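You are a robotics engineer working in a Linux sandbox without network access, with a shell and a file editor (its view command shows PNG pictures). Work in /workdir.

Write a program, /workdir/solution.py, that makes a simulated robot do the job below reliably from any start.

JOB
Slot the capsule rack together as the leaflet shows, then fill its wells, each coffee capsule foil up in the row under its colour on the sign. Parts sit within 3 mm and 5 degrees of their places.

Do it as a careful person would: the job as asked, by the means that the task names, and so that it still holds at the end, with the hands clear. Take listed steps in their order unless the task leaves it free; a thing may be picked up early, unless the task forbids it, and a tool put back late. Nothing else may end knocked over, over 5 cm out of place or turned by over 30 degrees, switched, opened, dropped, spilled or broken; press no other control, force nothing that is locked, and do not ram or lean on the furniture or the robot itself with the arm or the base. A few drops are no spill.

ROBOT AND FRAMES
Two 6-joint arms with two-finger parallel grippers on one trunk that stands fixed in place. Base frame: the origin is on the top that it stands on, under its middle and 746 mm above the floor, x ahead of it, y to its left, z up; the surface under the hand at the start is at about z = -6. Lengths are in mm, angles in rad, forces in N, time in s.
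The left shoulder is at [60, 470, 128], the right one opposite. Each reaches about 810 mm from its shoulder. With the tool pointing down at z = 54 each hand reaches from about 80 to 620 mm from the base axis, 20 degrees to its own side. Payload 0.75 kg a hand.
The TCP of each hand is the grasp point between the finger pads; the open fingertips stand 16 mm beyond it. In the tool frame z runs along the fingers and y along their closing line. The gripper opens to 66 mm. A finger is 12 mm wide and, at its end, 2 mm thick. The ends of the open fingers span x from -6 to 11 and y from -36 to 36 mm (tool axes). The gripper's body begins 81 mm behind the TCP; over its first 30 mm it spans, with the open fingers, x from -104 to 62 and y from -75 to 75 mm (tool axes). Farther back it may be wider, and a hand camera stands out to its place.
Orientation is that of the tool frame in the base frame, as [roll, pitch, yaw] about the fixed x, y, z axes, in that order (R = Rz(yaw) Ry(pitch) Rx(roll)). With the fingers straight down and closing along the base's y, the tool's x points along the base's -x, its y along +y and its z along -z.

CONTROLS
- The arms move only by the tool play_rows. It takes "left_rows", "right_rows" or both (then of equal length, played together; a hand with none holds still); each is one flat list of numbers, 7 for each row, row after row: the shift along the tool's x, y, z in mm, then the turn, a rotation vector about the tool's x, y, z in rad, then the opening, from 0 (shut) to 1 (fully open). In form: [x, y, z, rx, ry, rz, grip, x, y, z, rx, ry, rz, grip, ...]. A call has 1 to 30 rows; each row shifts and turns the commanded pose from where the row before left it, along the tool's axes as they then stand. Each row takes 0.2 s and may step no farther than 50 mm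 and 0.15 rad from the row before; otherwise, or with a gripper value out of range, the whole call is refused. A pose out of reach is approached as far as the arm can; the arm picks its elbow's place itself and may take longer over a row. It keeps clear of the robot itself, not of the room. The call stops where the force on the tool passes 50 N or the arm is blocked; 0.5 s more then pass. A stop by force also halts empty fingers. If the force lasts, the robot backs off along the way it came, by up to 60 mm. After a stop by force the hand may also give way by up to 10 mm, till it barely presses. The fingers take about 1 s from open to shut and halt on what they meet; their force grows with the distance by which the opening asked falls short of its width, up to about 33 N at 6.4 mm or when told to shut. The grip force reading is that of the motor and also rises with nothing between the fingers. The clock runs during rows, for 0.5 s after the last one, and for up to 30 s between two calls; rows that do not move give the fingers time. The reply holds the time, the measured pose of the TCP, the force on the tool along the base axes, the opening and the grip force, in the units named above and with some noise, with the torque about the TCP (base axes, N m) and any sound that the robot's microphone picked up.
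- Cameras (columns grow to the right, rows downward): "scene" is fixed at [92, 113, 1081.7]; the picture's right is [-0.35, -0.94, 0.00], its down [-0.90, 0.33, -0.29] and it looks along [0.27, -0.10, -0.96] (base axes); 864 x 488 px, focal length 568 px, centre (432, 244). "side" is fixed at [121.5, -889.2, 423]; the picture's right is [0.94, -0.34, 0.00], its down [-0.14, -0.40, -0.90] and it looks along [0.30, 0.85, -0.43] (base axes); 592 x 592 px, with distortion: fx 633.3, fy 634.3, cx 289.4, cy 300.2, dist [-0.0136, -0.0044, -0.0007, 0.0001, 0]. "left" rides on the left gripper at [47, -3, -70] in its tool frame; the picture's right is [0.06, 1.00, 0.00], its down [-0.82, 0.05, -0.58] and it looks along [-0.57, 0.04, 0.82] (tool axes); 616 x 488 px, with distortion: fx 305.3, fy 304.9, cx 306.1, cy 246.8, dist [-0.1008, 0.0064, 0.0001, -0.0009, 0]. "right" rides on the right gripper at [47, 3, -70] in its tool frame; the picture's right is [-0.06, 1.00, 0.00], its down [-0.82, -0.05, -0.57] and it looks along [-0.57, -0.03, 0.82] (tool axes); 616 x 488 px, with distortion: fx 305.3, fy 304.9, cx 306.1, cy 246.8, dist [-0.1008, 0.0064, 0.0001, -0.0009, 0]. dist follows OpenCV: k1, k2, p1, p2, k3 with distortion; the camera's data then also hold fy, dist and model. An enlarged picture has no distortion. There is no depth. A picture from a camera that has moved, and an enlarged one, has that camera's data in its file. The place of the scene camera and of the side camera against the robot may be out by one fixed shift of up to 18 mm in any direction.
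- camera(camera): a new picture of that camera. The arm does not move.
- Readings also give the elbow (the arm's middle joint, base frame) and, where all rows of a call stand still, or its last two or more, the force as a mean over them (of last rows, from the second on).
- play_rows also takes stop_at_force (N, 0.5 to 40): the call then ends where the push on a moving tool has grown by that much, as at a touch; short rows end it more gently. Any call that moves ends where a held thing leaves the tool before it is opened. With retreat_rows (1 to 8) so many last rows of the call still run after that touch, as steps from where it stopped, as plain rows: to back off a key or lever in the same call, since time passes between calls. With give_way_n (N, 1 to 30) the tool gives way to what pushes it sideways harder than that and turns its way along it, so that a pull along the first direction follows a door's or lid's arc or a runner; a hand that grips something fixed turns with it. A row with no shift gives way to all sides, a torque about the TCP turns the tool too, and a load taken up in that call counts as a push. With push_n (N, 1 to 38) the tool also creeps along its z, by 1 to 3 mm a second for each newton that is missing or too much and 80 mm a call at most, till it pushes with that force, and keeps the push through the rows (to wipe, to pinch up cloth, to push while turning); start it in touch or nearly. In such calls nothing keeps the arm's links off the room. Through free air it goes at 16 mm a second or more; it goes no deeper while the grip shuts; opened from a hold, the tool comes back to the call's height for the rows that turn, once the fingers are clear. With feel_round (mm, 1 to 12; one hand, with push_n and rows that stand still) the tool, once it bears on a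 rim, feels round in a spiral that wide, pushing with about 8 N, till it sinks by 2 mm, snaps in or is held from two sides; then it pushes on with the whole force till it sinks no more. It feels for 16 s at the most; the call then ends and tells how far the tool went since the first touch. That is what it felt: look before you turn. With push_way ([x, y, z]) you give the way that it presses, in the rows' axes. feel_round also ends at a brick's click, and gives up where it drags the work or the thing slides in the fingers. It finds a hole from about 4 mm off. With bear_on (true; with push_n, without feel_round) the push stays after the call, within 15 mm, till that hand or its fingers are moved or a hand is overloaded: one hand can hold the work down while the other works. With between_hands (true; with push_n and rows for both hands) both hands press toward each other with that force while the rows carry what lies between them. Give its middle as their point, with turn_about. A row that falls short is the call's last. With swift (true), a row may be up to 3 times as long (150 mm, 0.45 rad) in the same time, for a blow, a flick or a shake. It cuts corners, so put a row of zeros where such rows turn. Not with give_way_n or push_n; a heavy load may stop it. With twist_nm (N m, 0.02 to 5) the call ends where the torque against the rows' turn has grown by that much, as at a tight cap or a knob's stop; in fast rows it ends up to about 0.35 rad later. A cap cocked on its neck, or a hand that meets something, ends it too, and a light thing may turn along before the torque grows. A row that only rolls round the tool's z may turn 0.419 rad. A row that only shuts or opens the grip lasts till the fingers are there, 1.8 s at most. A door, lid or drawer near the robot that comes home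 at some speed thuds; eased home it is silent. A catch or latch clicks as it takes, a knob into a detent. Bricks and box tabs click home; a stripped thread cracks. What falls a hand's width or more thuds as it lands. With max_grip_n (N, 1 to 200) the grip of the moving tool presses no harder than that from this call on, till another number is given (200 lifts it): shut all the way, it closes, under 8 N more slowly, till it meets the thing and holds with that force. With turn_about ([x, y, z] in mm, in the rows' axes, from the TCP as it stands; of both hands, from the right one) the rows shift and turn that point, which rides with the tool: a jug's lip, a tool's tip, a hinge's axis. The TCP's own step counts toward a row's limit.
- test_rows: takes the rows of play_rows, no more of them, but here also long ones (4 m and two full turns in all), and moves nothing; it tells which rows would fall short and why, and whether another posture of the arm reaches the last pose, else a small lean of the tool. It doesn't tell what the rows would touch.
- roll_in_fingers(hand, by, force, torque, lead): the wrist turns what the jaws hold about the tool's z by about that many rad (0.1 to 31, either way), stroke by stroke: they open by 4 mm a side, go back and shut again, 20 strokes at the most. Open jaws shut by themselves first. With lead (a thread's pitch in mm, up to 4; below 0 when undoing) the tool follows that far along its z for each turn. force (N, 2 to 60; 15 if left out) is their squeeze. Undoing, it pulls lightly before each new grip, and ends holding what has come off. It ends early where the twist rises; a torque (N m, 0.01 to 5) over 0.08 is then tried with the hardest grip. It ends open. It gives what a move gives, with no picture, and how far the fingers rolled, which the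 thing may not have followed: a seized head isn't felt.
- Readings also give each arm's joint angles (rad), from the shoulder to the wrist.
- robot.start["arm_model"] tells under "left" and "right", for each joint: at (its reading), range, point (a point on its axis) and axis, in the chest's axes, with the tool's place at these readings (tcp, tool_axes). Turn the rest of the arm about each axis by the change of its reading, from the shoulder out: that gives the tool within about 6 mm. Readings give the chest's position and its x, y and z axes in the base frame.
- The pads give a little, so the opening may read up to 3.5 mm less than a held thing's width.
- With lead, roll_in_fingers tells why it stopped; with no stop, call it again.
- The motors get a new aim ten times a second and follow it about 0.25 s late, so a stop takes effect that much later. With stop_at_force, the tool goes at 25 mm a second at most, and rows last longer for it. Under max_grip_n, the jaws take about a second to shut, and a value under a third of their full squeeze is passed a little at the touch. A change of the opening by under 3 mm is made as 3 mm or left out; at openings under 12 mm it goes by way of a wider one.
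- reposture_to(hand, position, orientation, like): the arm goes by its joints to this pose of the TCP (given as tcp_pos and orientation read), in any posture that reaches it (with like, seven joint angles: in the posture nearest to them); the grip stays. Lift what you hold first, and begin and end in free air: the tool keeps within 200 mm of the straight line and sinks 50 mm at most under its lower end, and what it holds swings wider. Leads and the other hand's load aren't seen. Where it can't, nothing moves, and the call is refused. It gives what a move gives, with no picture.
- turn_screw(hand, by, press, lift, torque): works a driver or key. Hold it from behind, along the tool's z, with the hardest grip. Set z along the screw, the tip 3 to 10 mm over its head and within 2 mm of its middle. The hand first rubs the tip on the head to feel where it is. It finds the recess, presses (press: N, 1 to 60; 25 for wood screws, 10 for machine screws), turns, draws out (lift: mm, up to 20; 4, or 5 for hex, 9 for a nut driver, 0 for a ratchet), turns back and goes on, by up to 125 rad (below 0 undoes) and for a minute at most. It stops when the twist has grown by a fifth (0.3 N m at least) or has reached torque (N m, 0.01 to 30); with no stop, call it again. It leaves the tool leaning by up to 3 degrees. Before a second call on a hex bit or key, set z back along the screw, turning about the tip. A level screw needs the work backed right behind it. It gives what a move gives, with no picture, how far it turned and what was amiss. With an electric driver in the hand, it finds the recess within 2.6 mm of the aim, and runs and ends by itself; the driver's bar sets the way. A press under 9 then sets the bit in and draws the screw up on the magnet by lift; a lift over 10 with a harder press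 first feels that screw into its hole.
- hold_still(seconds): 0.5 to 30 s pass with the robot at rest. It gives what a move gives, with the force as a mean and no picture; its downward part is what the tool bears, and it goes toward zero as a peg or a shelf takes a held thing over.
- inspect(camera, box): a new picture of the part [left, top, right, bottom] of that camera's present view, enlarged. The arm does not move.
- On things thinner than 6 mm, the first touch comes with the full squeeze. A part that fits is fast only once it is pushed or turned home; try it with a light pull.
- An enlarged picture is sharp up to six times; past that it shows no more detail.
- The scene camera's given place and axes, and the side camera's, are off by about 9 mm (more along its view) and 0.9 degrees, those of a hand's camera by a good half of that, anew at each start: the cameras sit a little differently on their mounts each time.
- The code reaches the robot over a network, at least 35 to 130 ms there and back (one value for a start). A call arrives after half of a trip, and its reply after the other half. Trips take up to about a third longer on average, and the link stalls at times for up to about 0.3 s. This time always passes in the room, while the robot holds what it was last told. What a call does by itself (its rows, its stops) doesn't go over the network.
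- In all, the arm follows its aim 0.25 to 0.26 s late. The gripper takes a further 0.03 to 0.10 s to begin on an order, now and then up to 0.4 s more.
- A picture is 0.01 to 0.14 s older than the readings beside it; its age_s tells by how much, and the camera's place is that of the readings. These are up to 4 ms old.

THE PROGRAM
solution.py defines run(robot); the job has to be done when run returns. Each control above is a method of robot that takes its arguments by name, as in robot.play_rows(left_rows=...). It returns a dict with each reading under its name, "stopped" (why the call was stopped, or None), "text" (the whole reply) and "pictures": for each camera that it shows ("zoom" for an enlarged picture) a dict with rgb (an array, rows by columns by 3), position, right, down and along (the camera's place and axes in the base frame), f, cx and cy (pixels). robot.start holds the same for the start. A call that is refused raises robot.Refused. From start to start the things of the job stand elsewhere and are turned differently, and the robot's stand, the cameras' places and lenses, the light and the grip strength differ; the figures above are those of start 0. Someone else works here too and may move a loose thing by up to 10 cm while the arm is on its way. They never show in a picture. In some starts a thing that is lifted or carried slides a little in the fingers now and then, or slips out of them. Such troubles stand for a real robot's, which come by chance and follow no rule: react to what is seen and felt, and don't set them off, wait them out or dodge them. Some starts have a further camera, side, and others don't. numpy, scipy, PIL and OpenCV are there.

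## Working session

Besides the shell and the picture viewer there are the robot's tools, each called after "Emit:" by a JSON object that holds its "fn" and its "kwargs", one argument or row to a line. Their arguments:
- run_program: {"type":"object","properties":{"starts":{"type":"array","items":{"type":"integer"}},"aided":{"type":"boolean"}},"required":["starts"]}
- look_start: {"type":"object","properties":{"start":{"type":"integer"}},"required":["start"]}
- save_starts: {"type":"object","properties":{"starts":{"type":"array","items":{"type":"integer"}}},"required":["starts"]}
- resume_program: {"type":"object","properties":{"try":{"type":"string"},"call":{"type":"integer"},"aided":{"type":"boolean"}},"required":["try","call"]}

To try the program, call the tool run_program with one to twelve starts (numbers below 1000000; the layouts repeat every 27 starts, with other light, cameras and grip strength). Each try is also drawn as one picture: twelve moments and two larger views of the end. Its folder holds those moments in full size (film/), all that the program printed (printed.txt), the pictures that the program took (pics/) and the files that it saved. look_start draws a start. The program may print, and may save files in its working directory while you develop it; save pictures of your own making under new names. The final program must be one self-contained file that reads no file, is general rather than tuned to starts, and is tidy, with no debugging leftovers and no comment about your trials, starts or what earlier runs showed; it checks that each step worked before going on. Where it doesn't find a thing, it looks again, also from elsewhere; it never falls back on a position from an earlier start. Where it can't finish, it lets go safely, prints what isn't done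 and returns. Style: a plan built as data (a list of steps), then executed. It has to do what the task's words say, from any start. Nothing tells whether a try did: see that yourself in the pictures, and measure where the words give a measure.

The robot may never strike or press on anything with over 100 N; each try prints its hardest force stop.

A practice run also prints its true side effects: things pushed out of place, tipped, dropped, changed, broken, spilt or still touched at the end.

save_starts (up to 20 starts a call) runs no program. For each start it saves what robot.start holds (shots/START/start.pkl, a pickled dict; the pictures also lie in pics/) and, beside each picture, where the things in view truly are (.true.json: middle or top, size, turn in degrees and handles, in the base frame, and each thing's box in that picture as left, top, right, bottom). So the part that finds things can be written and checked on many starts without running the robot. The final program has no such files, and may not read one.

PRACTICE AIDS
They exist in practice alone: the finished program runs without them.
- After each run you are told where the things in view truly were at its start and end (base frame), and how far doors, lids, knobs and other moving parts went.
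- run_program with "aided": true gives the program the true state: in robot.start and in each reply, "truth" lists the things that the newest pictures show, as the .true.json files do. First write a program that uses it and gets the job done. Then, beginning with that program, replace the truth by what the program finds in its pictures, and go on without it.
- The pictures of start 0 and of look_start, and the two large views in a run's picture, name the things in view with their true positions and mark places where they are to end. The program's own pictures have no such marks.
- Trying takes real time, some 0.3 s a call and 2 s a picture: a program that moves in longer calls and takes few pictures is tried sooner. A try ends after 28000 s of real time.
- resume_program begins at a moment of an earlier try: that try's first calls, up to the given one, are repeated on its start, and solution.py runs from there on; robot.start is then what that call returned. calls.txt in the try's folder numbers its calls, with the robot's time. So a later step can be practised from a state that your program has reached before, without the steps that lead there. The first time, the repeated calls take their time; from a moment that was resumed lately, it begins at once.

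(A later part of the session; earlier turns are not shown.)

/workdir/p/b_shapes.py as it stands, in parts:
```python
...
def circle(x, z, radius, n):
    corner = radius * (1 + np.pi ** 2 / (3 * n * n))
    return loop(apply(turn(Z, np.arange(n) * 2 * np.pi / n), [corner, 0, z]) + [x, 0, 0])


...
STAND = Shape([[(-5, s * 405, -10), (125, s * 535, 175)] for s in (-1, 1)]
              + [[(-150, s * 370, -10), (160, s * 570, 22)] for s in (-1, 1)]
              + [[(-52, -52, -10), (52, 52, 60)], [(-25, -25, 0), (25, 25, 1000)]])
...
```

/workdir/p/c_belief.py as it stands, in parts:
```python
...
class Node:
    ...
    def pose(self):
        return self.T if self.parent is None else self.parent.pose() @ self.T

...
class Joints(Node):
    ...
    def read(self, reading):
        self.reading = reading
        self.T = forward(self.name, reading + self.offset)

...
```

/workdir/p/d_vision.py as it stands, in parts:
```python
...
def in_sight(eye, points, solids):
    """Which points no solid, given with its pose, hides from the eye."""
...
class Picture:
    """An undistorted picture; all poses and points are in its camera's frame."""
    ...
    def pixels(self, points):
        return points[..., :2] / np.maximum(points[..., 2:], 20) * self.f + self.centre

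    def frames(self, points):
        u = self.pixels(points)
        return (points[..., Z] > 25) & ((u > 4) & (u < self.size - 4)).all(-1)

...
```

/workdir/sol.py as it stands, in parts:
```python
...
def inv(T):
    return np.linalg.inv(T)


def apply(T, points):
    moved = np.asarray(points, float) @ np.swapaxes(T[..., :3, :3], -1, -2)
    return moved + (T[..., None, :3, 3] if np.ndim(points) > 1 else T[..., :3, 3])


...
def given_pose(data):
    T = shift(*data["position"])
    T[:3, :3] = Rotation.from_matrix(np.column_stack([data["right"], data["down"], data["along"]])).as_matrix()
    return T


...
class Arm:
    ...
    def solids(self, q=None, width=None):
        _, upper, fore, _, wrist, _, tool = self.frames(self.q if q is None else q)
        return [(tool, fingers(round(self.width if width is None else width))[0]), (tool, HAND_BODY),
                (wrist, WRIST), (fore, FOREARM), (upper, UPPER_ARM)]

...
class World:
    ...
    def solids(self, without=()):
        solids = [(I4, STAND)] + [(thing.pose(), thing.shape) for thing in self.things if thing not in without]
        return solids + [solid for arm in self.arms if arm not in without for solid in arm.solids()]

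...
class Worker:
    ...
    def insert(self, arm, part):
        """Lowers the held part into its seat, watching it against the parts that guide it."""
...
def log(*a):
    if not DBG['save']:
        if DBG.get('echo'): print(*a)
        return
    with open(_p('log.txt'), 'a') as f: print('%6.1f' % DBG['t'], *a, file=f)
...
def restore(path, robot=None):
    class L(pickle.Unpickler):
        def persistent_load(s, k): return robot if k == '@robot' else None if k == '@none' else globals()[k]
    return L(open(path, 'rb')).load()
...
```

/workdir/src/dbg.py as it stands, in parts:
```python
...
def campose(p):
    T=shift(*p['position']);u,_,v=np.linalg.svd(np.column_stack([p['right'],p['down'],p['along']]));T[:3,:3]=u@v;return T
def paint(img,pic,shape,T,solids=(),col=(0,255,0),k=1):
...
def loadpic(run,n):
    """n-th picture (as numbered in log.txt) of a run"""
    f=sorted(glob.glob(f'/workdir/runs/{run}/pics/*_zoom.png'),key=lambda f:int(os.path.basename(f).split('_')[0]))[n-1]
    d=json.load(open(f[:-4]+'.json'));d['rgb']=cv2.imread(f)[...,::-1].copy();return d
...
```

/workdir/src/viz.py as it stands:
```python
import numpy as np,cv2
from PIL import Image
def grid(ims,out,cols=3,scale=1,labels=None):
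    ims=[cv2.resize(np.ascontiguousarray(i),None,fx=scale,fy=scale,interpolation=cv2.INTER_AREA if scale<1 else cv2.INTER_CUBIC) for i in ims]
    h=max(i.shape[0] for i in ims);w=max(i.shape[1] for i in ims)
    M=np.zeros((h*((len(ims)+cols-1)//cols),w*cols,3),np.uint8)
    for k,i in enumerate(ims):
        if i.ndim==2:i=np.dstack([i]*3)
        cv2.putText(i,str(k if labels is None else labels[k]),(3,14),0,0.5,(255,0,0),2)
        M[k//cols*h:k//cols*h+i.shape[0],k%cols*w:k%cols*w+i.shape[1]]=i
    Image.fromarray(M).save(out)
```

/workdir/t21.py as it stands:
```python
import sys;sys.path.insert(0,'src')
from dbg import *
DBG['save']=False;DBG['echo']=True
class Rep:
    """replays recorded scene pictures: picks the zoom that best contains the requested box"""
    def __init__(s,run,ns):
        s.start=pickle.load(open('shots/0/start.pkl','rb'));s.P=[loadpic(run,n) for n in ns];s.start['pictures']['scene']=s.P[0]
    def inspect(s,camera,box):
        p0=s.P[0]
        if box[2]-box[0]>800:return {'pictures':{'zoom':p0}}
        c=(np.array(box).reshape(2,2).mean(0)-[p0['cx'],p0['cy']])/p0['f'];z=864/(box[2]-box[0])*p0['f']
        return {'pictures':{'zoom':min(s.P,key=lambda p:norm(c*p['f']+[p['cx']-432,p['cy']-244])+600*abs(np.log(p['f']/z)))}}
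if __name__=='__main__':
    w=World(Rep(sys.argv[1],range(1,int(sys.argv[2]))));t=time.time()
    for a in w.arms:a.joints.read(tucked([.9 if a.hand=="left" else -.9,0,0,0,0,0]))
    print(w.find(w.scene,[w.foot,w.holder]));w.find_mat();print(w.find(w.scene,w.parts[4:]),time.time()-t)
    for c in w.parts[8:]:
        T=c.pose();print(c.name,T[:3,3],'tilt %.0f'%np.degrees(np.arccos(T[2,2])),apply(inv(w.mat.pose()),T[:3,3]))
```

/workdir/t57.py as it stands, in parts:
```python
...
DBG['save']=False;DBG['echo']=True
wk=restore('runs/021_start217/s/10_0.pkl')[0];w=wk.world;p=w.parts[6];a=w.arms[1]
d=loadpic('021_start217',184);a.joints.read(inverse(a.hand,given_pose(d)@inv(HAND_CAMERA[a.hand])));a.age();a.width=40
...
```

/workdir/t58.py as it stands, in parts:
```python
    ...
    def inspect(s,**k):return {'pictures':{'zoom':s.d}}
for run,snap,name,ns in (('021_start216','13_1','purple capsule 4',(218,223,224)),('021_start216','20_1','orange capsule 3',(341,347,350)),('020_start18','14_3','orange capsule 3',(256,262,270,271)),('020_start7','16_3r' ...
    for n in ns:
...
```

```bash
cd /workdir; ./fin '023*'; for r in runs/023*; do echo $r $(grep -c " colour " $r/log.txt) $(grep " colour " $r/log.txt | awk '$3!=$4' | wc -l); done; ./lg 023_start236 200 420 | grep -v "steer\|rub\|dip\|in hand\|off \|grip" | cut -c1-170 | head -40
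```

```text
runs/023_start234 12 0
runs/023_start235 12 0
runs/023_start236 0 0
runs/023_start237 12 0
runs/023_start238 12 0
runs/023_start239 12 0
runs/023_start240 12 0
runs/023_start241 0 0
 204.0 no orange c 2 at [47.1 201.1 27.6] [0. 1. 0.2] 0.54 98
 219.3 found orange c 3 at [135.3 272.3 20.7] [0. 0. -1.] 0.83 99
 229.4 #100 scene orange c 3 0.24/105 REJECT
 233.8 found orange c 4 at [104.5 236.7 20.8] [0. 0. -1.] 0.72 101
 244.7 #102 scene orange c 4 0.17/89 REJECT
 248.5 no teal c 3 at [450.2 253.6 73.6] [-0.1 -0. -1.] 0.00 103
 265.1 trials [(0, 42, 203, -461, 18), (-1, 42, 223, -516, 18), (-8, 39, 318, -256, 6), (-11, 36, 354, -284, 9)]
 265.1 trials [(0, 43, 203, -462, 18), (-1, 42, 223, -516, 18), (-12, 37, 354, -288, 9), (-13, 36, 320, -255, 6)]
 265.1 found shelf 4 at [201.9 -415.7 47.3] [-0.3 -0.8 0.5] 0.87 105
 265.1 found purple c 3 at [560.8 -318.7 13.6] [0. 0. 1.] 0.90 106
 265.1 no purple c 4 at [449.3 369.1 44.4] [0. 0. 1.] 0.00 107
 265.1 no orange c 2 at [557.6 -386.7 13.6] [0. 0. 1.] 0.00 108
 265.1 no orange c 2 at [425.5 -306.8 22.1] [-0. 0.8 0.7] 0.60 109
 265.1 found orange c 2 at [457.5 327.5 47.8] [-0. 0.4 -0.9] 0.88 110
 265.1 no orange c 3 at [557.6 -386.7 13.6] [0. 0. 1.] 0.00 111
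 265.1 no orange c 3 at [428.5 -309. 20.5] [0. 1. 0.2] 0.58 112
 265.1 no orange c 3 at [572.2 -413.4 13.6] [0. 0. 1.] 0.00 113
 265.1 found orange c 3 at [45.2 181.6 20.7] [0. 0. 1.] 0.80 114
 265.1 #114 left orange c 3 0.92/46 [4.8 1.9 -89.7 112.4 -1.3 84.3] 61!
 265.1 no orange c 4 at [557.8 -386.9 13.5] [0. 0. 1.] 0.00 115
 265.1 no orange c 4 at [429.1 -309.7 20.4] [0. 1. 0.2] 0.59 116
 265.1 no orange c 4 at [572.5 -413.7 13.5] [0. 0. 1.] 0.00 117
 265.1 no orange c 4 at [525.2 228.4 145.6] [0. 0. 1.] 0.00 118
 265.1 found teal c 3 at [493.3 -321.6 13.5] [0. 0. 1.] 0.94 119
 265.1 no teal c 4 at [445.1 275.8 45.] [-0. 0.4 0.9] 0.55 120
 265.1 found teal c 4 at [423.4 -250.1 13.5] [0. 0. 1.] 0.92 121
 325.1 trials [(133, 70, 365, 175, 26), (121, 69, 360, 177, 26), (107, 60, 133, 270, 19), (83, 60, 411, 158, 26)]
 325.1 found shelf 3 at [371.1 167. 34.6] [0. -1. 0.] 0.64 123
 325.1 no orange c 4 at [555.5 -375.8 13.5] [0. 0. 1.] 0.00 124
 325.1 no orange c 4 at [94.3 216.3 27.5] [-0. 1. 0.2] 0.62 125
 325.1 no orange c 4 at [140.2 257.9 27.5] [0. 1. 0.2] 0.60 126
 325.1 no orange c 4 at [316. 232.6 22.7] [0. 0. 1.] 0.44 127
 355.4 no orange c 4 at [323.6 -195.8 25.5] [ 0. 1. -0.2] 0.61 129
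 355.4 no orange c 4 at [237.5 -138.1 18.7] [0. 0.8 0.7] 0.56 130
 355.4 no orange c 4 at [333.2 -301.8 21.9] [0. 0.8 0.7] 0.60 131
 355.4 found orange c 4 at [134.2 265.2 29.] [0. 0.8 0.7] 0.80 132
```

View /tmp/a.png

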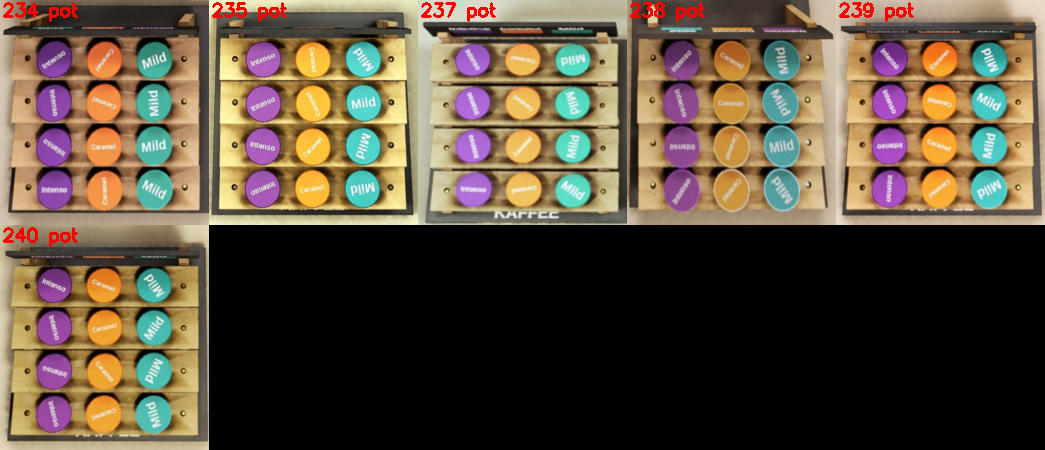

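```bash
cd /workdir && python - <<'E'
import sys,re;sys.path.insert(0,'src')
from dbg import *
ims=[]
for run in ('023_start238','023_start235'):
    t=open(f'runs/{run}/log.txt').read();n=int(re.findall(r'#(\d+) scene foot',t)[-1]);m=int(re.findall(r'#(\d+) (?:left|right) sign',t)[-1])
    ims.append(np.hstack([cv2.resize(loadpic(run,n)['rgb'],(760,430)),cv2.resize(loadpic(run,m)['rgb'],(540,430))]))
cv2.imwrite('/tmp/a.png',np.vstack(ims)[...,::-1])
E
```

```text
(no output)
```

View /tmp/a.png

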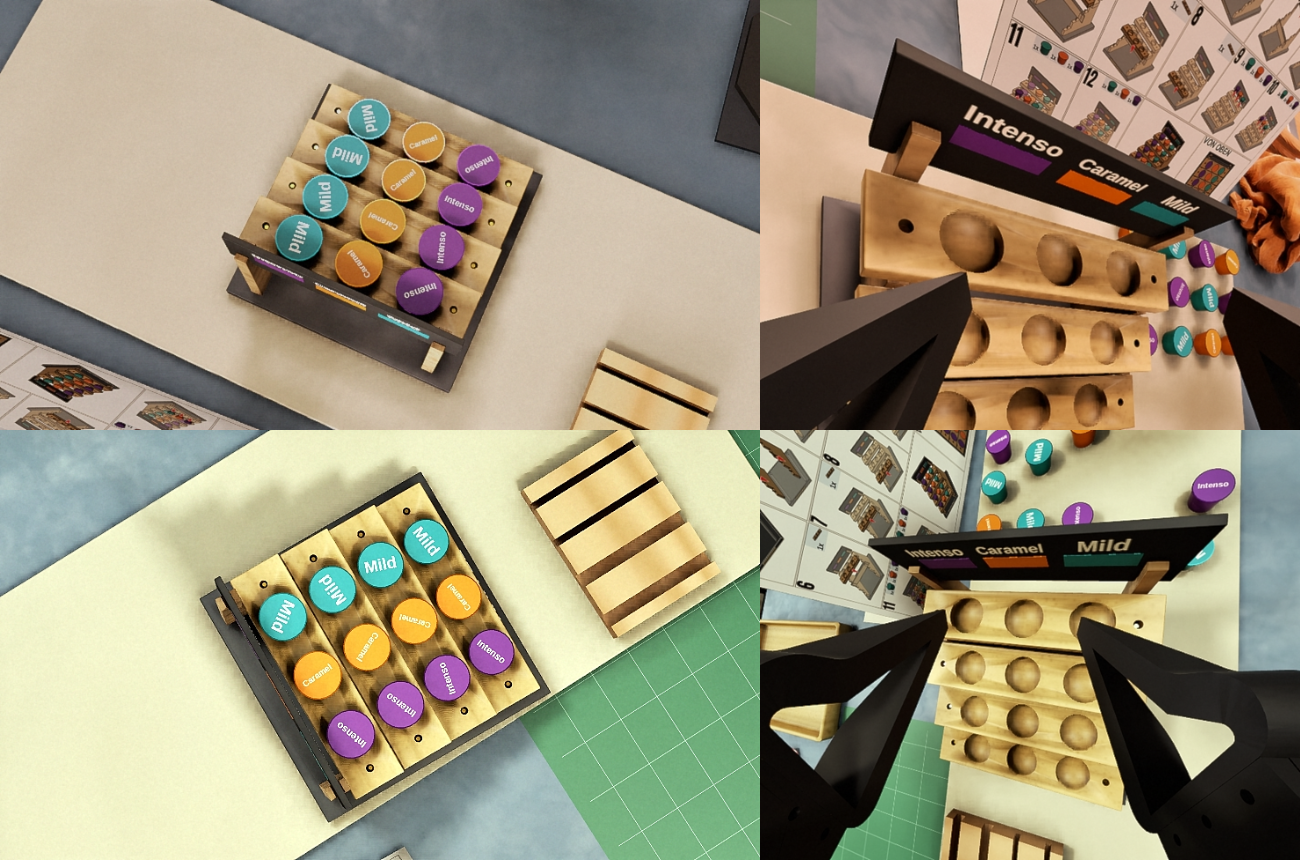

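```bash
cd /workdir; ./lg 023_start236 0 203 | grep  "found\|no \|trials\|=====\|REJ" | cut -c1-130; python - <<'E'
import sys,re;sys.path.insert(0,'src')
from dbg import *
cv2.imwrite('/tmp/a.png',np.vstack([cv2.resize(loadpic(r,1)['rgb'],None,fx=1.2,fy=1.2) for r in ('023_start236','023_start241')])[...,::-1])
E
```

```text
 0.0 ===== 0_0 clearing the view cpu 0 calls 0
 14.3 ===== 1_0 survey cpu 0 calls 6
 14.3 trials [(365, 70, 400, 43, 9), (79, 48, 475, 358, 9), (19, 44, 520, 360, 9), (-29, 41, 301, 353, 9)]
 14.3 found foot at [400.8 43.6 9.] [0. 0. 1.] 0.82 2
 14.3 trials [(710, 81, 485, 337, 0), (271, 57, 485, 329, 0), (59, 46, 439, 335, 0), (-154, 33, 379, 328, 0)]
 14.3 found holder at [485.9 337.9 0.4] [0. 0. 1.] 0.82 3
 14.3 trials [(250, 90, 96, 228, 0), (243, 81, 343, 333, 7), (238, 80, 343, 333, 7), (105, 63, 344, 271, 15)]
 14.3 found shelf 1 at [96.4 228.4 -0.6] [0. 0. 1.] 0.78 6
 14.3 trials [(234, 80, 341, 333, 6), (142, 67, 342, 330, 6), (113, 61, 342, 271, 15), (73, 55, 339, 368, 6)]
 14.3 found shelf 2 at [341.4 333.3 6.9] [0. 0. 1.] 0.82 7
 14.3 trials [(104, 60, 335, 366, 16), (56, 52, 339, 310, 16), (-17, 39, 501, -164, 3)]
 14.3 no shelf 3 at [335.4 364.4 16.2] [0. 0. 1.] 0.42 8
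 14.3 no shelf 3 at [339.8 310.7 16.2] [0. 0. 1.] 0.00 9
 14.3 trials [(104, 60, 335, 366, 16), (18, 49, 339, 308, 16), (-18, 39, 501, -163, 3)]
 14.3 no shelf 4 at [335.5 364.4 16.2] [0. 0. 1.] 0.40 10
 14.3 no shelf 4 at [339.8 308.6 16.2] [0. 0. 1.] 0.00 11
 14.3 no purple c 1 at [500.5 -421.1 8.] [0. 0. 1.] 0.00 12
 14.3 no purple c 1 at [573. -308.3 11.2] [0. 0. 1.] 0.00 13
 14.3 found purple c 1 at [498.5 -238.4 11.2] [0. 0. 1.] 0.90 14
 14.3 no purple c 2 at [500.5 -421.1 8.] [0. 0. 1.] 0.00 15
 14.3 no purple c 2 at [573. -308.3 11.2] [0. 0. 1.] 0.00 16
 14.3 found purple c 2 at [428.2 -167.5 11.2] [0. 0. 1.] 0.82 17
 14.3 no purple c 3 at [500.5 -421.1 8.] [0. 0. 1.] 0.00 18
 14.3 no purple c 3 at [573. -308.3 11.2] [0. 0. 1.] 0.00 19
 14.3 no purple c 3 at [527.8 -428.5 8.] [0. 0. 1.] 0.00 20
 14.3 no purple c 3 at [602.2 -316.9 8.] [0. 0. 1.] 0.00 21
 14.3 no purple c 4 at [500.5 -421.1 8.] [0. 0. 1.] 0.00 22
 14.3 no purple c 4 at [573. -308.3 11.2] [0. 0. 1.] 0.00 23
 14.3 no purple c 4 at [527.8 -428.5 8.] [0. 0. 1.] 0.00 24
 14.3 no purple c 4 at [602.2 -316.9 8.] [0. 0. 1.] 0.00 25
 14.3 no orange c 1 at [431.1 -440.9 8.] [0. 0. 1.] 0.00 26
 14.3 no orange c 1 at [573. -382.5 11.2] [0. 0. 1.] 0.00 27
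 14.3 found orange c 1 at [563.7 -161.8 11.2] [0. 0. 1.] 0.89 28
 14.3 no orange c 2 at [431.1 -440.9 8.] [0. 0. 1.] 0.00 29
 14.3 no orange c 2 at [573. -382.5 11.2] [0. 0. 1.] 0.00 30
 14.3 no orange c 2 at [439.4 -315.7 11.2] [0. 0. 1.] 0.00 31
 14.3 no orange c 2 at [602.2 -391.3 8.] [0. 0. 1.] 0.00 32
 14.3 no orange c 3 at [431.1 -440.9 8.] [0. 0. 1.] 0.00 33
 14.3 no orange c 3 at [573. -382.5 11.2] [0. 0. 1.] 0.00 34
 14.3 no orange c 3 at [439.4 -315.7 11.2] [0. 0. 1.] 0.00 35
 14.3 no orange c 3 at [602.2 -391.3 8.] [0. 0. 1.] 0.00 36
 14.3 no orange c 4 at [431.1 -440.9 8.] [0. 0. 1.] 0.00 37
 14.3 no orange c 4 at [573. -382.5 11.2] [0. 0. 1.] 0.00 38
 14.3 no orange c 4 at [439.4 -315.7 11.2] [0. 0. 1.] 0.00 39
 14.3 no orange c 4 at [602.2 -391.3 8.] [0. 0. 1.] 0.00 40
 14.3 no teal c 1 at [503.7 -310.7 11.2] [0. 0. 1.] 0.00 41
 14.3 found teal c 1 at [495.9 -164.7 11.2] [0. 0. 1.] 0.86 42
 14.3 no teal c 2 at [503.7 -310.7 11.2] [0. 0. 1.] 0.00 43
 14.3 found teal c 2 at [566.5 -235.3 11.2] [0. 0. 1.] 0.80 44
 14.3 no teal c 3 at [503.7 -310.7 11.2] [0. 0. 1.] 0.00 45
 14.3 no teal c 3 at [434.5 -244. 11.2] [0. 0. 1.] 0.00 46
 14.3 no teal c 3 at [394.3 492.1 15.3] [0. 1. -0.2] 0.57 47
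 14.3 no teal c 3 at [513.6 -337.9 11.2] [0. 0. 1.] 0.00 48
 14.3 no teal c 4 at [503.7 -310.7 11.2] [0. 0. 1.] 0.00 49
 14.3 no teal c 4 at [434.5 -244. 11.2] [0. 0. 1.] 0.00 50
 14.3 no teal c 4 at [394.3 492.1 15.3] [0. 1. -0.2] 0.57 51
 14.3 no teal c 4 at [513.6 -337.9 11.2] [0. 0. 1.] 0.00 52
 14.3 ===== 2_0 calibration cpu 27 calls 59
 149.4 ===== 3_0 finding the rest cpu 30 calls 98
 149.4 trials []
 149.4 trials []
 149.4 no purple c 3 at [487.8 -430.8 10.4] [0. 0. 1.] 0.00 71
 149.4 no purple c 3 at [562.7 -320.5 13.6] [0. 0. 1.] 0.00 72
 149.4 no purple c 3 at [455.3 395. 25.6] [0. 0. 1.] 0.00 73
 149.4 no purple c 3 at [515.1 -438.2 10.4] [0. 0. 1.] 0.00 74
 149.4 no purple c 4 at [487.8 -430.8 10.4] [0. 0. 1.] 0.00 75
 149.4 no purple c 4 at [562.7 -320.5 13.6] [0. 0. 1.] 0.00 76
 149.4 no purple c 4 at [448.1 394. 37.6] [-0. 1. -0.2] 0.42 77
 149.4 no purple c 4 at [515.1 -438.2 10.4] [0. 0. 1.] 0.00 78
 149.4 no orange c 2 at [418.4 -450.6 10.4] [0. 0. 1.] 0.00 79
 149.4 no orange c 2 at [560.3 -392.2 13.6] [0. 0. 1.] 0.00 80
 149.4 no orange c 2 at [426.8 -323. 13.6] [0. 0. 1.] 0.00 81
 149.4 found orange c 2 at [43.5 179.7 20.7] [ 0. 0. -1.] 0.86 82
 149.4 no orange c 3 at [418.4 -450.6 10.5] [0. 0. 1.] 0.00 83
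 149.4 no orange c 3 at [560.2 -392.2 13.7] [0. 0. 1.] 0.00 84
 149.4 no orange c 3 at [426.8 -323. 13.7] [0. 0. 1.] 0.00 85
 149.4 found orange c 3 at [129.7 259.4 20.7] [0. 0. 1.] 0.78 86
 149.4 no orange c 4 at [418.4 -450.6 10.4] [0. 0. 1.] 0.00 87
 149.4 no orange c 4 at [560.3 -392.2 13.6] [0. 0. 1.] 0.00 88
 149.4 no orange c 4 at [426.8 -323. 13.6] [0. 0. 1.] 0.00 89
 149.4 found orange c 4 at [85.4 219.1 26.2] [0. 0.4 0.9] 0.83 90
 149.4 no teal c 3 at [491.1 -318. 13.6] [0. 0. 1.] 0.00 91
 149.4 no teal c 3 at [424.3 -253.8 13.6] [0. 0. 1.] 0.00 92
 149.4 found teal c 3 at [471.5 264.9 25.5] [-0. 0. -1.] 0.64 93
 149.4 no teal c 4 at [491.1 -318. 13.6] [0. 0. 1.] 0.00 94
 149.4 no teal c 4 at [424.3 -253.8 13.6] [0. 0. 1.] 0.00 95
 149.4 no teal c 4 at [394. 483.2 17.6] [0. 1. -0.2] 0.57 96
 149.4 no teal c 4 at [501. -345.2 13.6] [0. 0. 1.] 0.00 97
```

View /tmp/a.png

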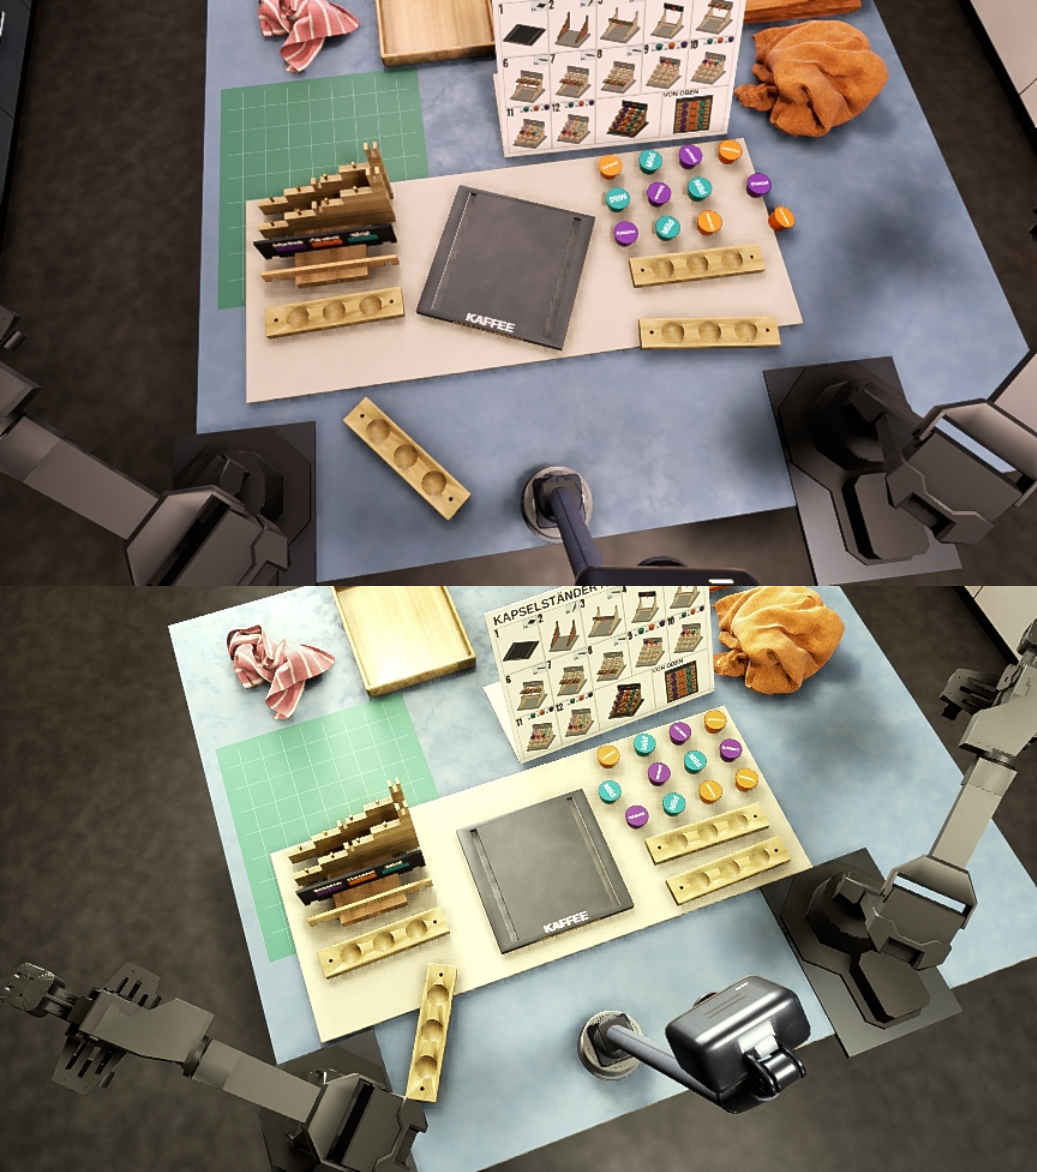

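```bash
cd /workdir && python - <<'E'
import sys,re;sys.path.insert(0,'src')
from dbg import *
w=restore('runs/023_start236/s/3_0.pkl')[0].world
eye=w.scene.pose()[:3,3];print(eye)
for T,s in w.solids():
    if not in_sight(eye,np.array([[500,-320,40.]]),[(T,s)])[0]:print(s is STAND,T[:3,3])
P=[json.load(open(f))['position'] for f in glob.glob('runs/0[12]*/pics/000_scene.json')+glob.glob('shots/*/pics/000_scene.json')]
P=np.unique(np.array(P),axis=0);print(len(P),P.min(0),P.max(0));print(P[P[:,0]<30])
# pole overlay
ims=[]
for f in sorted(glob.glob('runs/02[123]*/pics/000_scene.json')):
    run=f.split('/')[1];d=loadpic(run,1);pic=Picture(None,d);C=inv(given_pose(d));im=d['rgb'].copy()
    if not pic.frames(apply(C,np.array([[0,0,600.]])))[0]:continue
    for z in range(0,900,100):
        u=pic.pixels(apply(C,np.array([0,0,z*1.]))).astype(int);cv2.circle(im,u.tolist(),3,(255,0,0),-1);cv2.putText(im,str(z//100),(u+4).tolist(),0,.5,(255,0,0),2)
    ims.append(cv2.resize(im,(480,271)))
ims=ims[:6]
while len(ims)%3:ims.append(ims[0]*0)
cv2.imwrite('/tmp/a.png',np.vstack([np.hstack(ims[i:i+3]) for i in range(0,len(ims),3)])[...,::-1])
E
./lg 023_start241 0 900 all | grep -A70 "===== 8_0" | grep -v "steer" | cut -c1-140 | head -60;  ./lg 023_start241 0 200 all | grep "shelf 3"
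```

```text
[ -71.7    72.28 1061.69]
True [0. 0. 0.]
74 [-164.8 -437.  1022.8] [ 812.9  342.9 1489.5]
[[-164.8  209.  1347. ]
 [ -65.6   76.9 1052.6]
 [ -47.6  129.8 1022.8]
 [ -43.1  342.9 1363.8]
 [ -39.   300.5 1380.5]
 [  10.6  202.4 1025.7]
 [  18.5 -312.7 1419.2]]
 500.0 ===== 8_0 top shelf cpu 112 calls 313
 500.0 PICK right shelf 3 [-30. 10.7 16.2 -410.4 410.4 1531.6] at [ 534.1 -201.9 53.9]
 510.1 present {'orange c 2': [82, 89], 'teal c 3': [88, 80], 'teal c 4': [90]}
 510.1 #177 right shelf 3 0.22/320 REJECT
 510.1 TROUBLE the shelf 3 isn't where it was
 510.1 ===== 8_1r top shelf cpu 113 calls 318
 518.3 trials [(111, 69, 510, 322, 38), (78, 65, 503, 239, 38), (66, 62, 504, 323, 38), (65, 62, 503, 239, 38)]
 518.3 found shelf 3 at [542.9 312.7 38.4] [-0. 1. -0.] 0.63 179
 518.3 #179 scene shelf 3 0.44/367 [-2.3 0. 4. 0. 18.6 -1.5] 1
 518.3 present {'foot': [89], 'holder': [88], 'shelf 1': [83], 'shelf 2': [79], 'shelf 3': [33], 'shelf 4': [69], 'purple c 1': [91], 'purpl
 518.3 #181 scene foot 0.77/250 [0. -0. -0. 0.3 -0.1 0.8] 0
 518.3 #181 scene rail 0.88/122 [-0.1 -0.5 -0.1 -2.2 -0.9 2.] 3
 518.3 #181 scene sign 0.86/205 [-0.2 -0.1 -0.2 -0.4 1.4 -0.1] 1
 518.3 #181 scene side 1 0.85/123 [0. 0.7 -0. -5. 3.3 0.7] 9
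 518.3 #181 scene side 2 0.87/130 [0.2 0.7 -0.2 -2.8 0.9 1.9] 9
 518.3 #182 scene holder 0.83/180 [0.3 -0.1 0.1 2.9 0.3 -0.] 2
 518.3 trials [(76, 66, 502, 323, 38), (71, 62, 504, 239, 38), (52, 58, 505, 324, 38), (38, 59, 501, 327, 21)]
 518.3 found shelf 3 at [504.5 331. 49.4] [-0.3 0.8 0.5] 0.54 184
 518.3 #184 scene shelf 3 0.55/438 [0.9 -1.5 0. 13.9 -11.6 -51.5] 2
 535.9 found shelf 3 at [518.7 311.3 34.6] [0.3 -0.5 0.8] 0.63 185
 535.9 #185 left shelf 3 0.64/298 [3. -1.3 1.1 -627.4 29. 235.3] 8
 542.5 MOVED ['shelf 3'] 3.3 ['shelf 3 0.11/307 0']
 542.5 #186 scene shelf 3 0.49/260 [2.5 1.3 6.2 30.6 16.1 -8.5] 2
 542.5 ===== 8_1 top shelf cpu 129 calls 332
 542.5 PICK left shelf 3 [0.5 -35.1 0. -186.4 2130.2 -2130.2] at [520.4 247. 44.6]
 548.3 present {}
 548.3 MOVED ['shelf 3'] 4.1 ['shelf 3 0.56/455 36']
 548.3 #189 left shelf 3 0.67/426 [-0.7 4.4 -7.8 -9.6 -14.7 -163.2] 7
 548.3 PICK left shelf 3 [5.4 -34.3 0. 1566.4 137. 137.] at [515.4 246.6 37.8]
 556.1 present {}
 556.1 #192 left shelf 3 0.58/196 [3.1 -1.5 -2.4 28.7 13.1 -29.3] 6
 557.8 MOVED ['shelf 3'] 4.8 ['shelf 3 0.14/166 0']
 557.8 #193 left shelf 3 0.65/309 [2.8 -2.2 -1.8 57.4 16.4 -158.4] 4
 566.0 grip 0 -> 0.0 25.5 None
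 566.0 grip 32 -> 32.0 0.1 None
 566.0 TROUBLE the fingers missed the shelf 3
 566.0 ===== 8_2r top shelf cpu 131 calls 353
 578.5 trials [(148, 75, 497, 243, 62), (63, 61, 505, 323, 38), (61, 61, 504, 322, 38), (56, 60, 504, 238, 38)]
 578.5 found shelf 3 at [531.3 272.4 61.7] [0.2 0.6 -0.8] 0.57 195
 578.5 #195 scene shelf 3 0.58/386 [1.5 -1.7 1.6 274.1 -210.1 -44.2] 6
 578.5 present {'foot': [88], 'holder': [88], 'shelf 1': [83], 'shelf 2': [80], 'shelf 3': [46], 'shelf 4': [64], 'purple c 1': [91], 'purpl
 578.5 #197 scene foot 0.77/249 [0. -0. -0. 0.4 -0.1 0.7] 0
 578.5 #197 scene rail 0.89/122 [-0.1 -0.3 -0.1 -1.2 -0.8 1.2] 1
 578.5 #197 scene sign 0.87/206 [-0.2 -0.1 -0.2 -0.6 1.1 0.] 1
 578.5 #197 scene side 1 0.81/125 [-0.1 0.7 -0.1 -5. 2.4 0.7] 9
 578.5 #197 scene side 2 0.86/129 [0.1 0.7 -0.1 -2.8 1.4 2.] 9
 578.5 #198 scene holder 0.90/142 [0.2 -0.2 -0. 0.6 0.2 0.] 1
 578.5 trials [(67, 63, 505, 323, 38), (62, 61, 504, 238, 38), (43, 56, 505, 324, 38), (37, 55, 499, 238, 38)]
 578.5 found shelf 3 at [509.9 327.7 39.1] [0. -0.9 0.5] 0.54 200
 578.5 #200 scene shelf 3 0.55/387 [-0.9 1.1 0.1 -9.8 15.6 25.5] 0
 578.5 found orange c 4 at [543.7 -60. 34.] [0. 1. 0.2] 0.64 201
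 578.5 #201 scene orange c 4 0.74/70 [24.6 -29. -39.3 715.8 39.6 -12.3] 33!
 596.3 found shelf 3 at [519.5 320.5 41.9] [-0. -0.9 0.5] 0.71 202
 596.3 #202 left shelf 3 0.67/281 [-11.4 2.4 0.4 -210.4 6.8 -6.8] 4
 601.6 #203 scene shelf 3 0.34/303 REJECT
 607.5 found orange c 4 at [574.9 -94.9 18.1] [-0. 1. -0.3] 0.68 204
 607.5 #204 right orange c 4 0.65/59 [0.4 -2.4 -10.1 -116.8 -159.6 17.] 4
 619.7 #205 scene orange c 4 0.45/69 [5.1 -18.3 -7. 166.1 -1.8 -51.4] 8
 622.9 trials [(213, 82, 513, 329, 41), (48, 55, 392, 239, 21), (44, 56, 546, -221, 18), (41, 55, 543, -122, 18)]
 622.9 found shelf 3 at [516.4 338.8 34.6] [0.2 0.7 0.7] 0.73 207
 194.0 found shelf 3 at [536.5 -195.4 52.5] [ 0.3 -0.8 -0.5] 0.60 57
 194.0 #57 left shelf 3 0.51/178 [6.4 -1.3 3.2 -179.9 230. -333.1] 10
```

View /tmp/a.png

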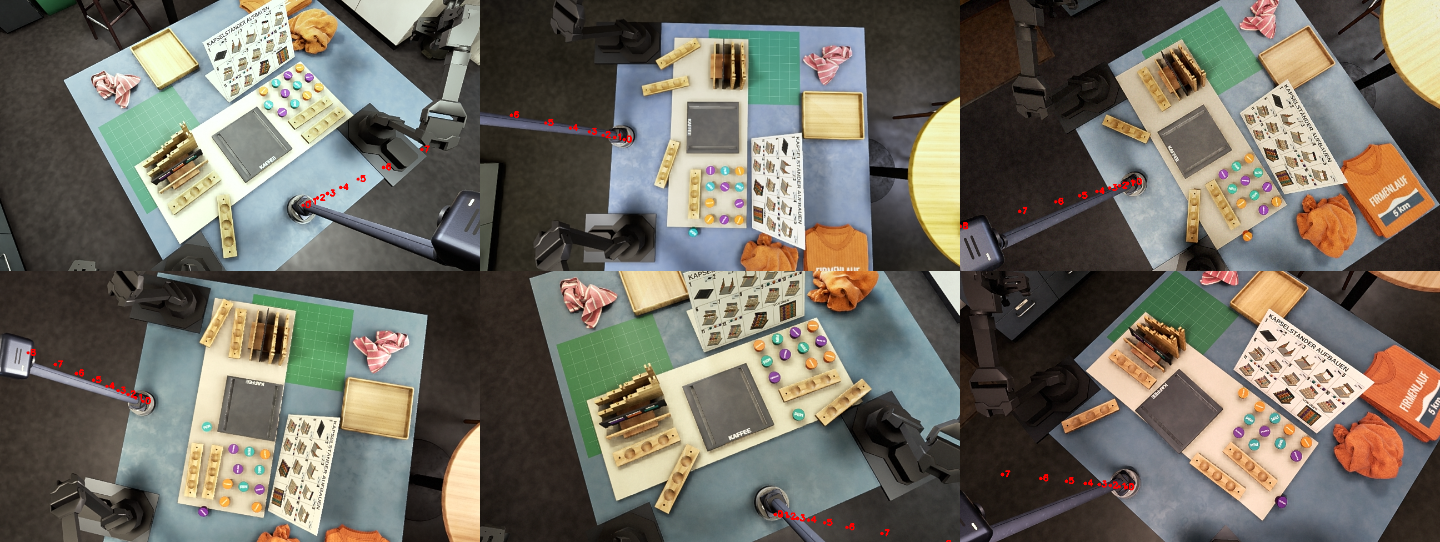

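```bash
cd /workdir; ./lg 023_start241 0 200 | grep  "shelf\|trials\|=====\|REJ" | cut -c1-130; cat t41.py; python - <<'E'
import sys,re;sys.path.insert(0,'src')
from dbg import *
ims=[]
for run in ['021_start213','021_start214','021_start216','021_start217','023_start241','023_start236']:
    d=loadpic(run,1);pic=Picture(None,d);C=inv(restore(f'runs/{run}/s/3_0.pkl')[0].world.scene.pose());im=d['rgb'].copy()
    for z in range(0,900,100):
        u=pic.pixels(apply(C,np.array([-.27*max(z-60,0),0,z*1.]))).astype(int);cv2.circle(im,u.tolist(),3,(255,0,0),-1);cv2.putText(im,str(z//100),(u+4).tolist(),0,.5,(255,0,0),2)
    ims.append(cv2.resize(im,(480,271)))
cv2.imwrite('/tmp/a.png',np.vstack([np.hstack(ims[i:i+3]) for i in range(0,len(ims),3)])[...,::-1])
E
```

```text
 0.0 ===== 0_0 clearing the view cpu 0 calls 0
 14.7 ===== 1_0 survey cpu 0 calls 6
 14.7 trials [(383, 71, 332, -28, 9), (376, 71, 332, -28, 9), (136, 53, 293, -27, 9), (131, 52, 400, 295, 9)]
 14.7 trials [(732, 87, 457, 288, 1), (180, 54, 456, 265, 1), (-54, 39, 399, 286, 1), (-63, 39, 390, 290, 1)]
 14.7 trials [(293, 90, 141, 262, 5), (198, 78, 316, 289, 8), (148, 74, 88, 290, 5), (76, 55, 173, 244, 5)]
 14.7 found shelf 1 at [141.7 262.4 5.8] [0. 0. 1.] 0.87 6
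 14.7 trials [(213, 80, 317, 290, 8), (201, 78, 316, 290, 8), (54, 52, 321, 325, 8), (49, 51, 316, 230, 8)]
 14.7 found shelf 2 at [317. 290.4 8.9] [0. 0. 1.] 0.74 7
 14.7 trials [(-46, 29, 15, 1, 0)]
 14.7 trials [(-45, 29, 15, 1, 0)]
 14.7 ===== 2_0 calibration cpu 10 calls 32
 137.3 ===== 3_0 finding the rest cpu 13 calls 71
 137.3 trials [(-47, 28, -2, 6, 1)]
 137.3 trials [(-47, 28, -2, 6, 1)]
 194.0 trials [(89, 68, 498, -174, 41), (35, 61, 548, -283, 38), (26, 52, 480, -125, 41), (-64, 22, 2, 3, 1)]
 194.0 found shelf 3 at [536.5 -195.4 52.5] [ 0.3 -0.8 -0.5] 0.60 57
 194.0 trials [(8, 47, 450, -244, 59), (-61, 22, 1, 4, 1)]
 194.0 no shelf 4 at [468.7 -257.1 59.3] [-0. 0. -1.] 0.42 58
from t21 import *
import sol
DBG['echo']=False
for r in sys.argv[1:]:
  for f in sorted(glob.glob(f'runs/{r}/layout.pkl')):
    run=f.split('/')[1];L=pickle.load(open(f,'rb'))
    n=max(int(l.split('#')[1].split()[0]) for l in open(f'runs/{run}/log.txt').read().split('calibration')[0].split('\n') if '#' in l)
    w=World(Rep(run,range(1,n+1)));t=time.time();N=[]
    sol.log=lambda *a:N.append(a) if a[0] in("   no","   found") else None
    for a in w.arms:a.joints.read(tucked([.9 if a.hand=="left" else -.9,0,0,0,0,0]))
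    m=w.find(w.scene,[w.foot,w.holder]);w.find_mat();m+=w.find(w.scene,w.parts[4:])
    A=L['foot']@inv(w.foot.pose())
    e=[min((norm((A@p.pose()-T)[:3,3]),norm((A@p.pose()-T)[:3,2])) for k,T in L.items() if k[:5]==p.name[:5]) for p in w.things]
    print(run,'%.0fs'%(time.time()-t),'missing',[x.name for x in m],'no',sum(a[0]=='   no' for a in N),'min',min(a[5] for a in N if a[0]!='   no'),'err',np.max(e,0),(log6(w.leaflet)*U)[[0,1,5]].round(),flush=True)
```

View /tmp/a.png

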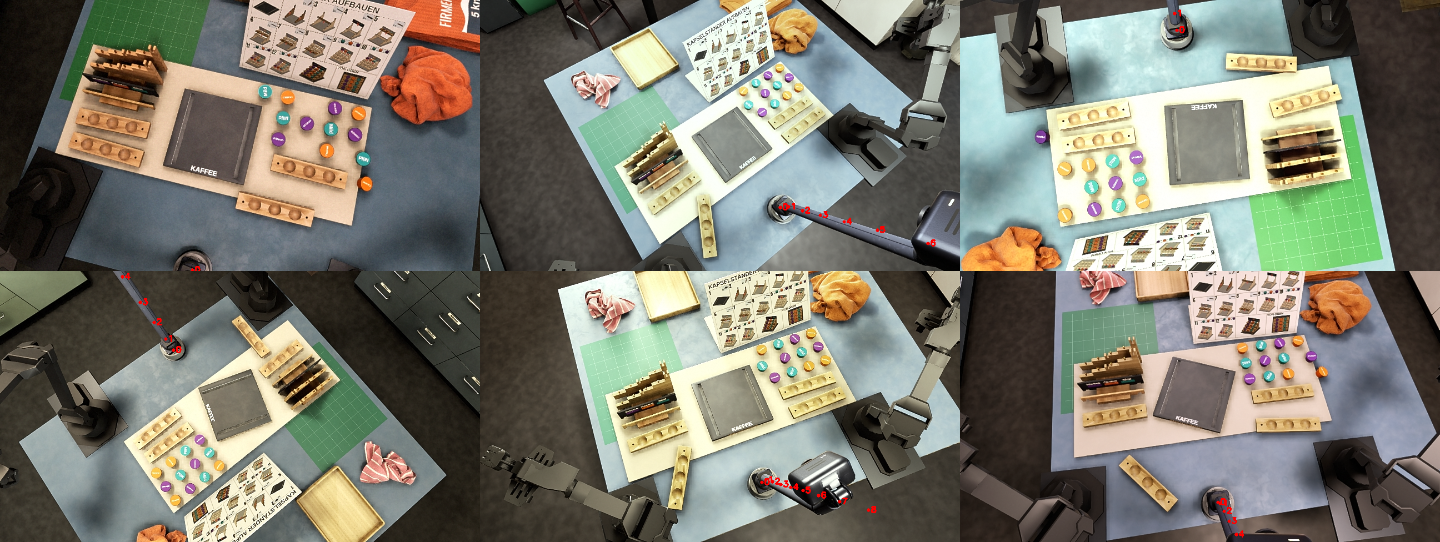

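```bash
cd /workdir && ./ins '023_start23[45789]' 023_start240 | awk '/==/ || /</ || /AGAIN/' | cut -c1-330; ls runs/023_start235/s | tr '\n' ' '
```

```text
== 023_start234
433.7 10_0 PICKr <485.3 MOVED [shelf 2] 26.4 [foot 0.51/221 0, side 1 0.55/89 0, shelf 2 0.75/283 47, shelf 2 0.49/246 56]> -6.2 off 0.1 -0.2 0. 3 -1
== 023_start235
123.6 4_0 PICKl 2.5 r2.4 r2.7 AGAIN@168.8 -0.8 r-0.1 r-0.6 AGAIN@190.8 -3.3 off 0.1 -0. 0.2 -1 2
270.3 6_0 PICKl -5.6 -4.9 AGAIN@314.5 -5.2 -5.9 off -0.1 0.2 -0.3 -17 -2
445.6 9_0 PICKl <469.3 STOP time: 472.4> <469.3 TROUBLE the left arm was stopped: stopped in row 5 (left hand): the held thing left the tool; the comman> 
500.3 9_1 PICKl 0.4 r-4.5 <556.0 MOVED [shelf 2] 0.2 [shelf 2 0.54/146 2]> off -0.3 -0.2 -1. -0 4
556.0 10_0 PICKr PUTr PICKl <616.0 STOP time: 619.7> <616.0 TROUBLE the left arm was stopped: stopped in row 9 (left hand): the held thing left the tool; the comman> 
785.0 13_0 PICKl -4.9 <835.0 MOVED [shelf 1] 9.7 [shelf 1 0.88/161 43]> <839.5 MOVED [shelf 1] 36.8 [shelf 1 0.88/191 116, shelf 1 0.18/97 0, shelf 1 0.83/393 48]> off -0.4 0.3 0.8 7 24
995.5 16_0 PICKl <1005.5 TROUBLE there is no clear way for the left arm> 
1046.8 16_1 PICKl <1046.8 TROUBLE there is no clear way for the left arm> 
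1282.8 16_2 PICKl <1292.0 TROUBLE there is no clear way for the left arm> 
1330.4 16_3 PICKl <1330.4 TROUBLE there is no clear way for the left arm> 
== 023_start237
525.7 11_0 PICKr -5.3 <572.2 MOVED [right hand] 0.9 [foot 0.54/193 0, shelf 1 0.49/113 13, shelf 1 0.57/341 2]> off 0.9 0.4 -1.1 23 1
849.7 18_0 PICKr <865.8 MOVED [teal c 2] 2.3 [teal c 2 0.05/163 0]> <865.8 TROUBLE the teal c 2 isnt where it was> 
== 023_start238
356.1 8_0 PICKl -5.6 <409.5 MOVED [foot] 19.9 [shelf 2 0.57/192 47]> off -0.1 0.2 0.1 -2 -0
456.7 10_0 PICKr -7.5 <512.1 MOVED [foot] 10.8 [shelf 3 0.73/311 35]> off -0.4 0.5 -0.1 3 -0
512.1 11_0 PICKr <537.9 MOVED [shelf 4] 1.8 [shelf 4 0.38/330 0]> -4.3 off 0.9 0.9 -0.2 5 0
622.9 14_0 PICKr <634.8 TROUBLE the orange c 2 isnt where it was> 
676.9 14_1 PICKr -0.6 r1.2 r0.6 AGAIN@733.4 -1.2 r-3.5 off -0.4 -0.1 -0.1 -3 1
== 023_start239
436.9 10_0 PICKr -3.8 <487.8 MOVED [shelf 1] 6.9 [shelf 1 0.46/185 8]> off 0.4 0.6 0.1 -3 -1
487.8 11_0 <487.8 TROUBLE no way was found to bring the shelf 2 to its place> 
822.9 18_0 PICKr -4.8 <892.4 MOVED [shelf 4] 3.2 [shelf 4 0.58/121 8]> off -0.8 0.6 0.6 -8 40
== 023_start240
445.8 10_0 PICKr <458.0 MOVED [shelf 1] 6.6 [shelf 1 0.33/303 0]> PICKr -0.5 r-0.2 r-1.6 AGAIN@512.8 8.5 r-7.4 off 0.4 -0.1 -0.1 2 1
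536.3 11_0 PICKr -2.3 <593.4 MOVED [right hand] 4.7 [shelf 2 0.58/126 11, shelf 2 0.55/318 2]> off -0.7 -0.4 -0.1 -2 -1
0_0.pkl 10_0.pkl 10_1.pkl 10_1r.pkl 11_0.pkl 12_0.pkl 13_0.pkl 14_0.pkl 15_0.pkl 16_0.pkl 16_1.pkl 16_1r.pkl 16_2.pkl 16_3.pkl 16_3r.pkl 16_4.pkl 16_4r.pkl 17_0.pkl 17_0r.pkl 18_0.pkl 19_0.pkl 1_0.pkl 20_0.pkl 21_0.pkl 22_0.pkl 23_0.pkl 24_0.pkl 25_0.pkl 2_0.pkl 3_0.pkl 4_0.pkl 5_0.pkl 6_0.pkl 7_0.pkl 8_0.pkl 9_0.pkl 9_1.pkl 9_1r.pkl noway.pkl 
```

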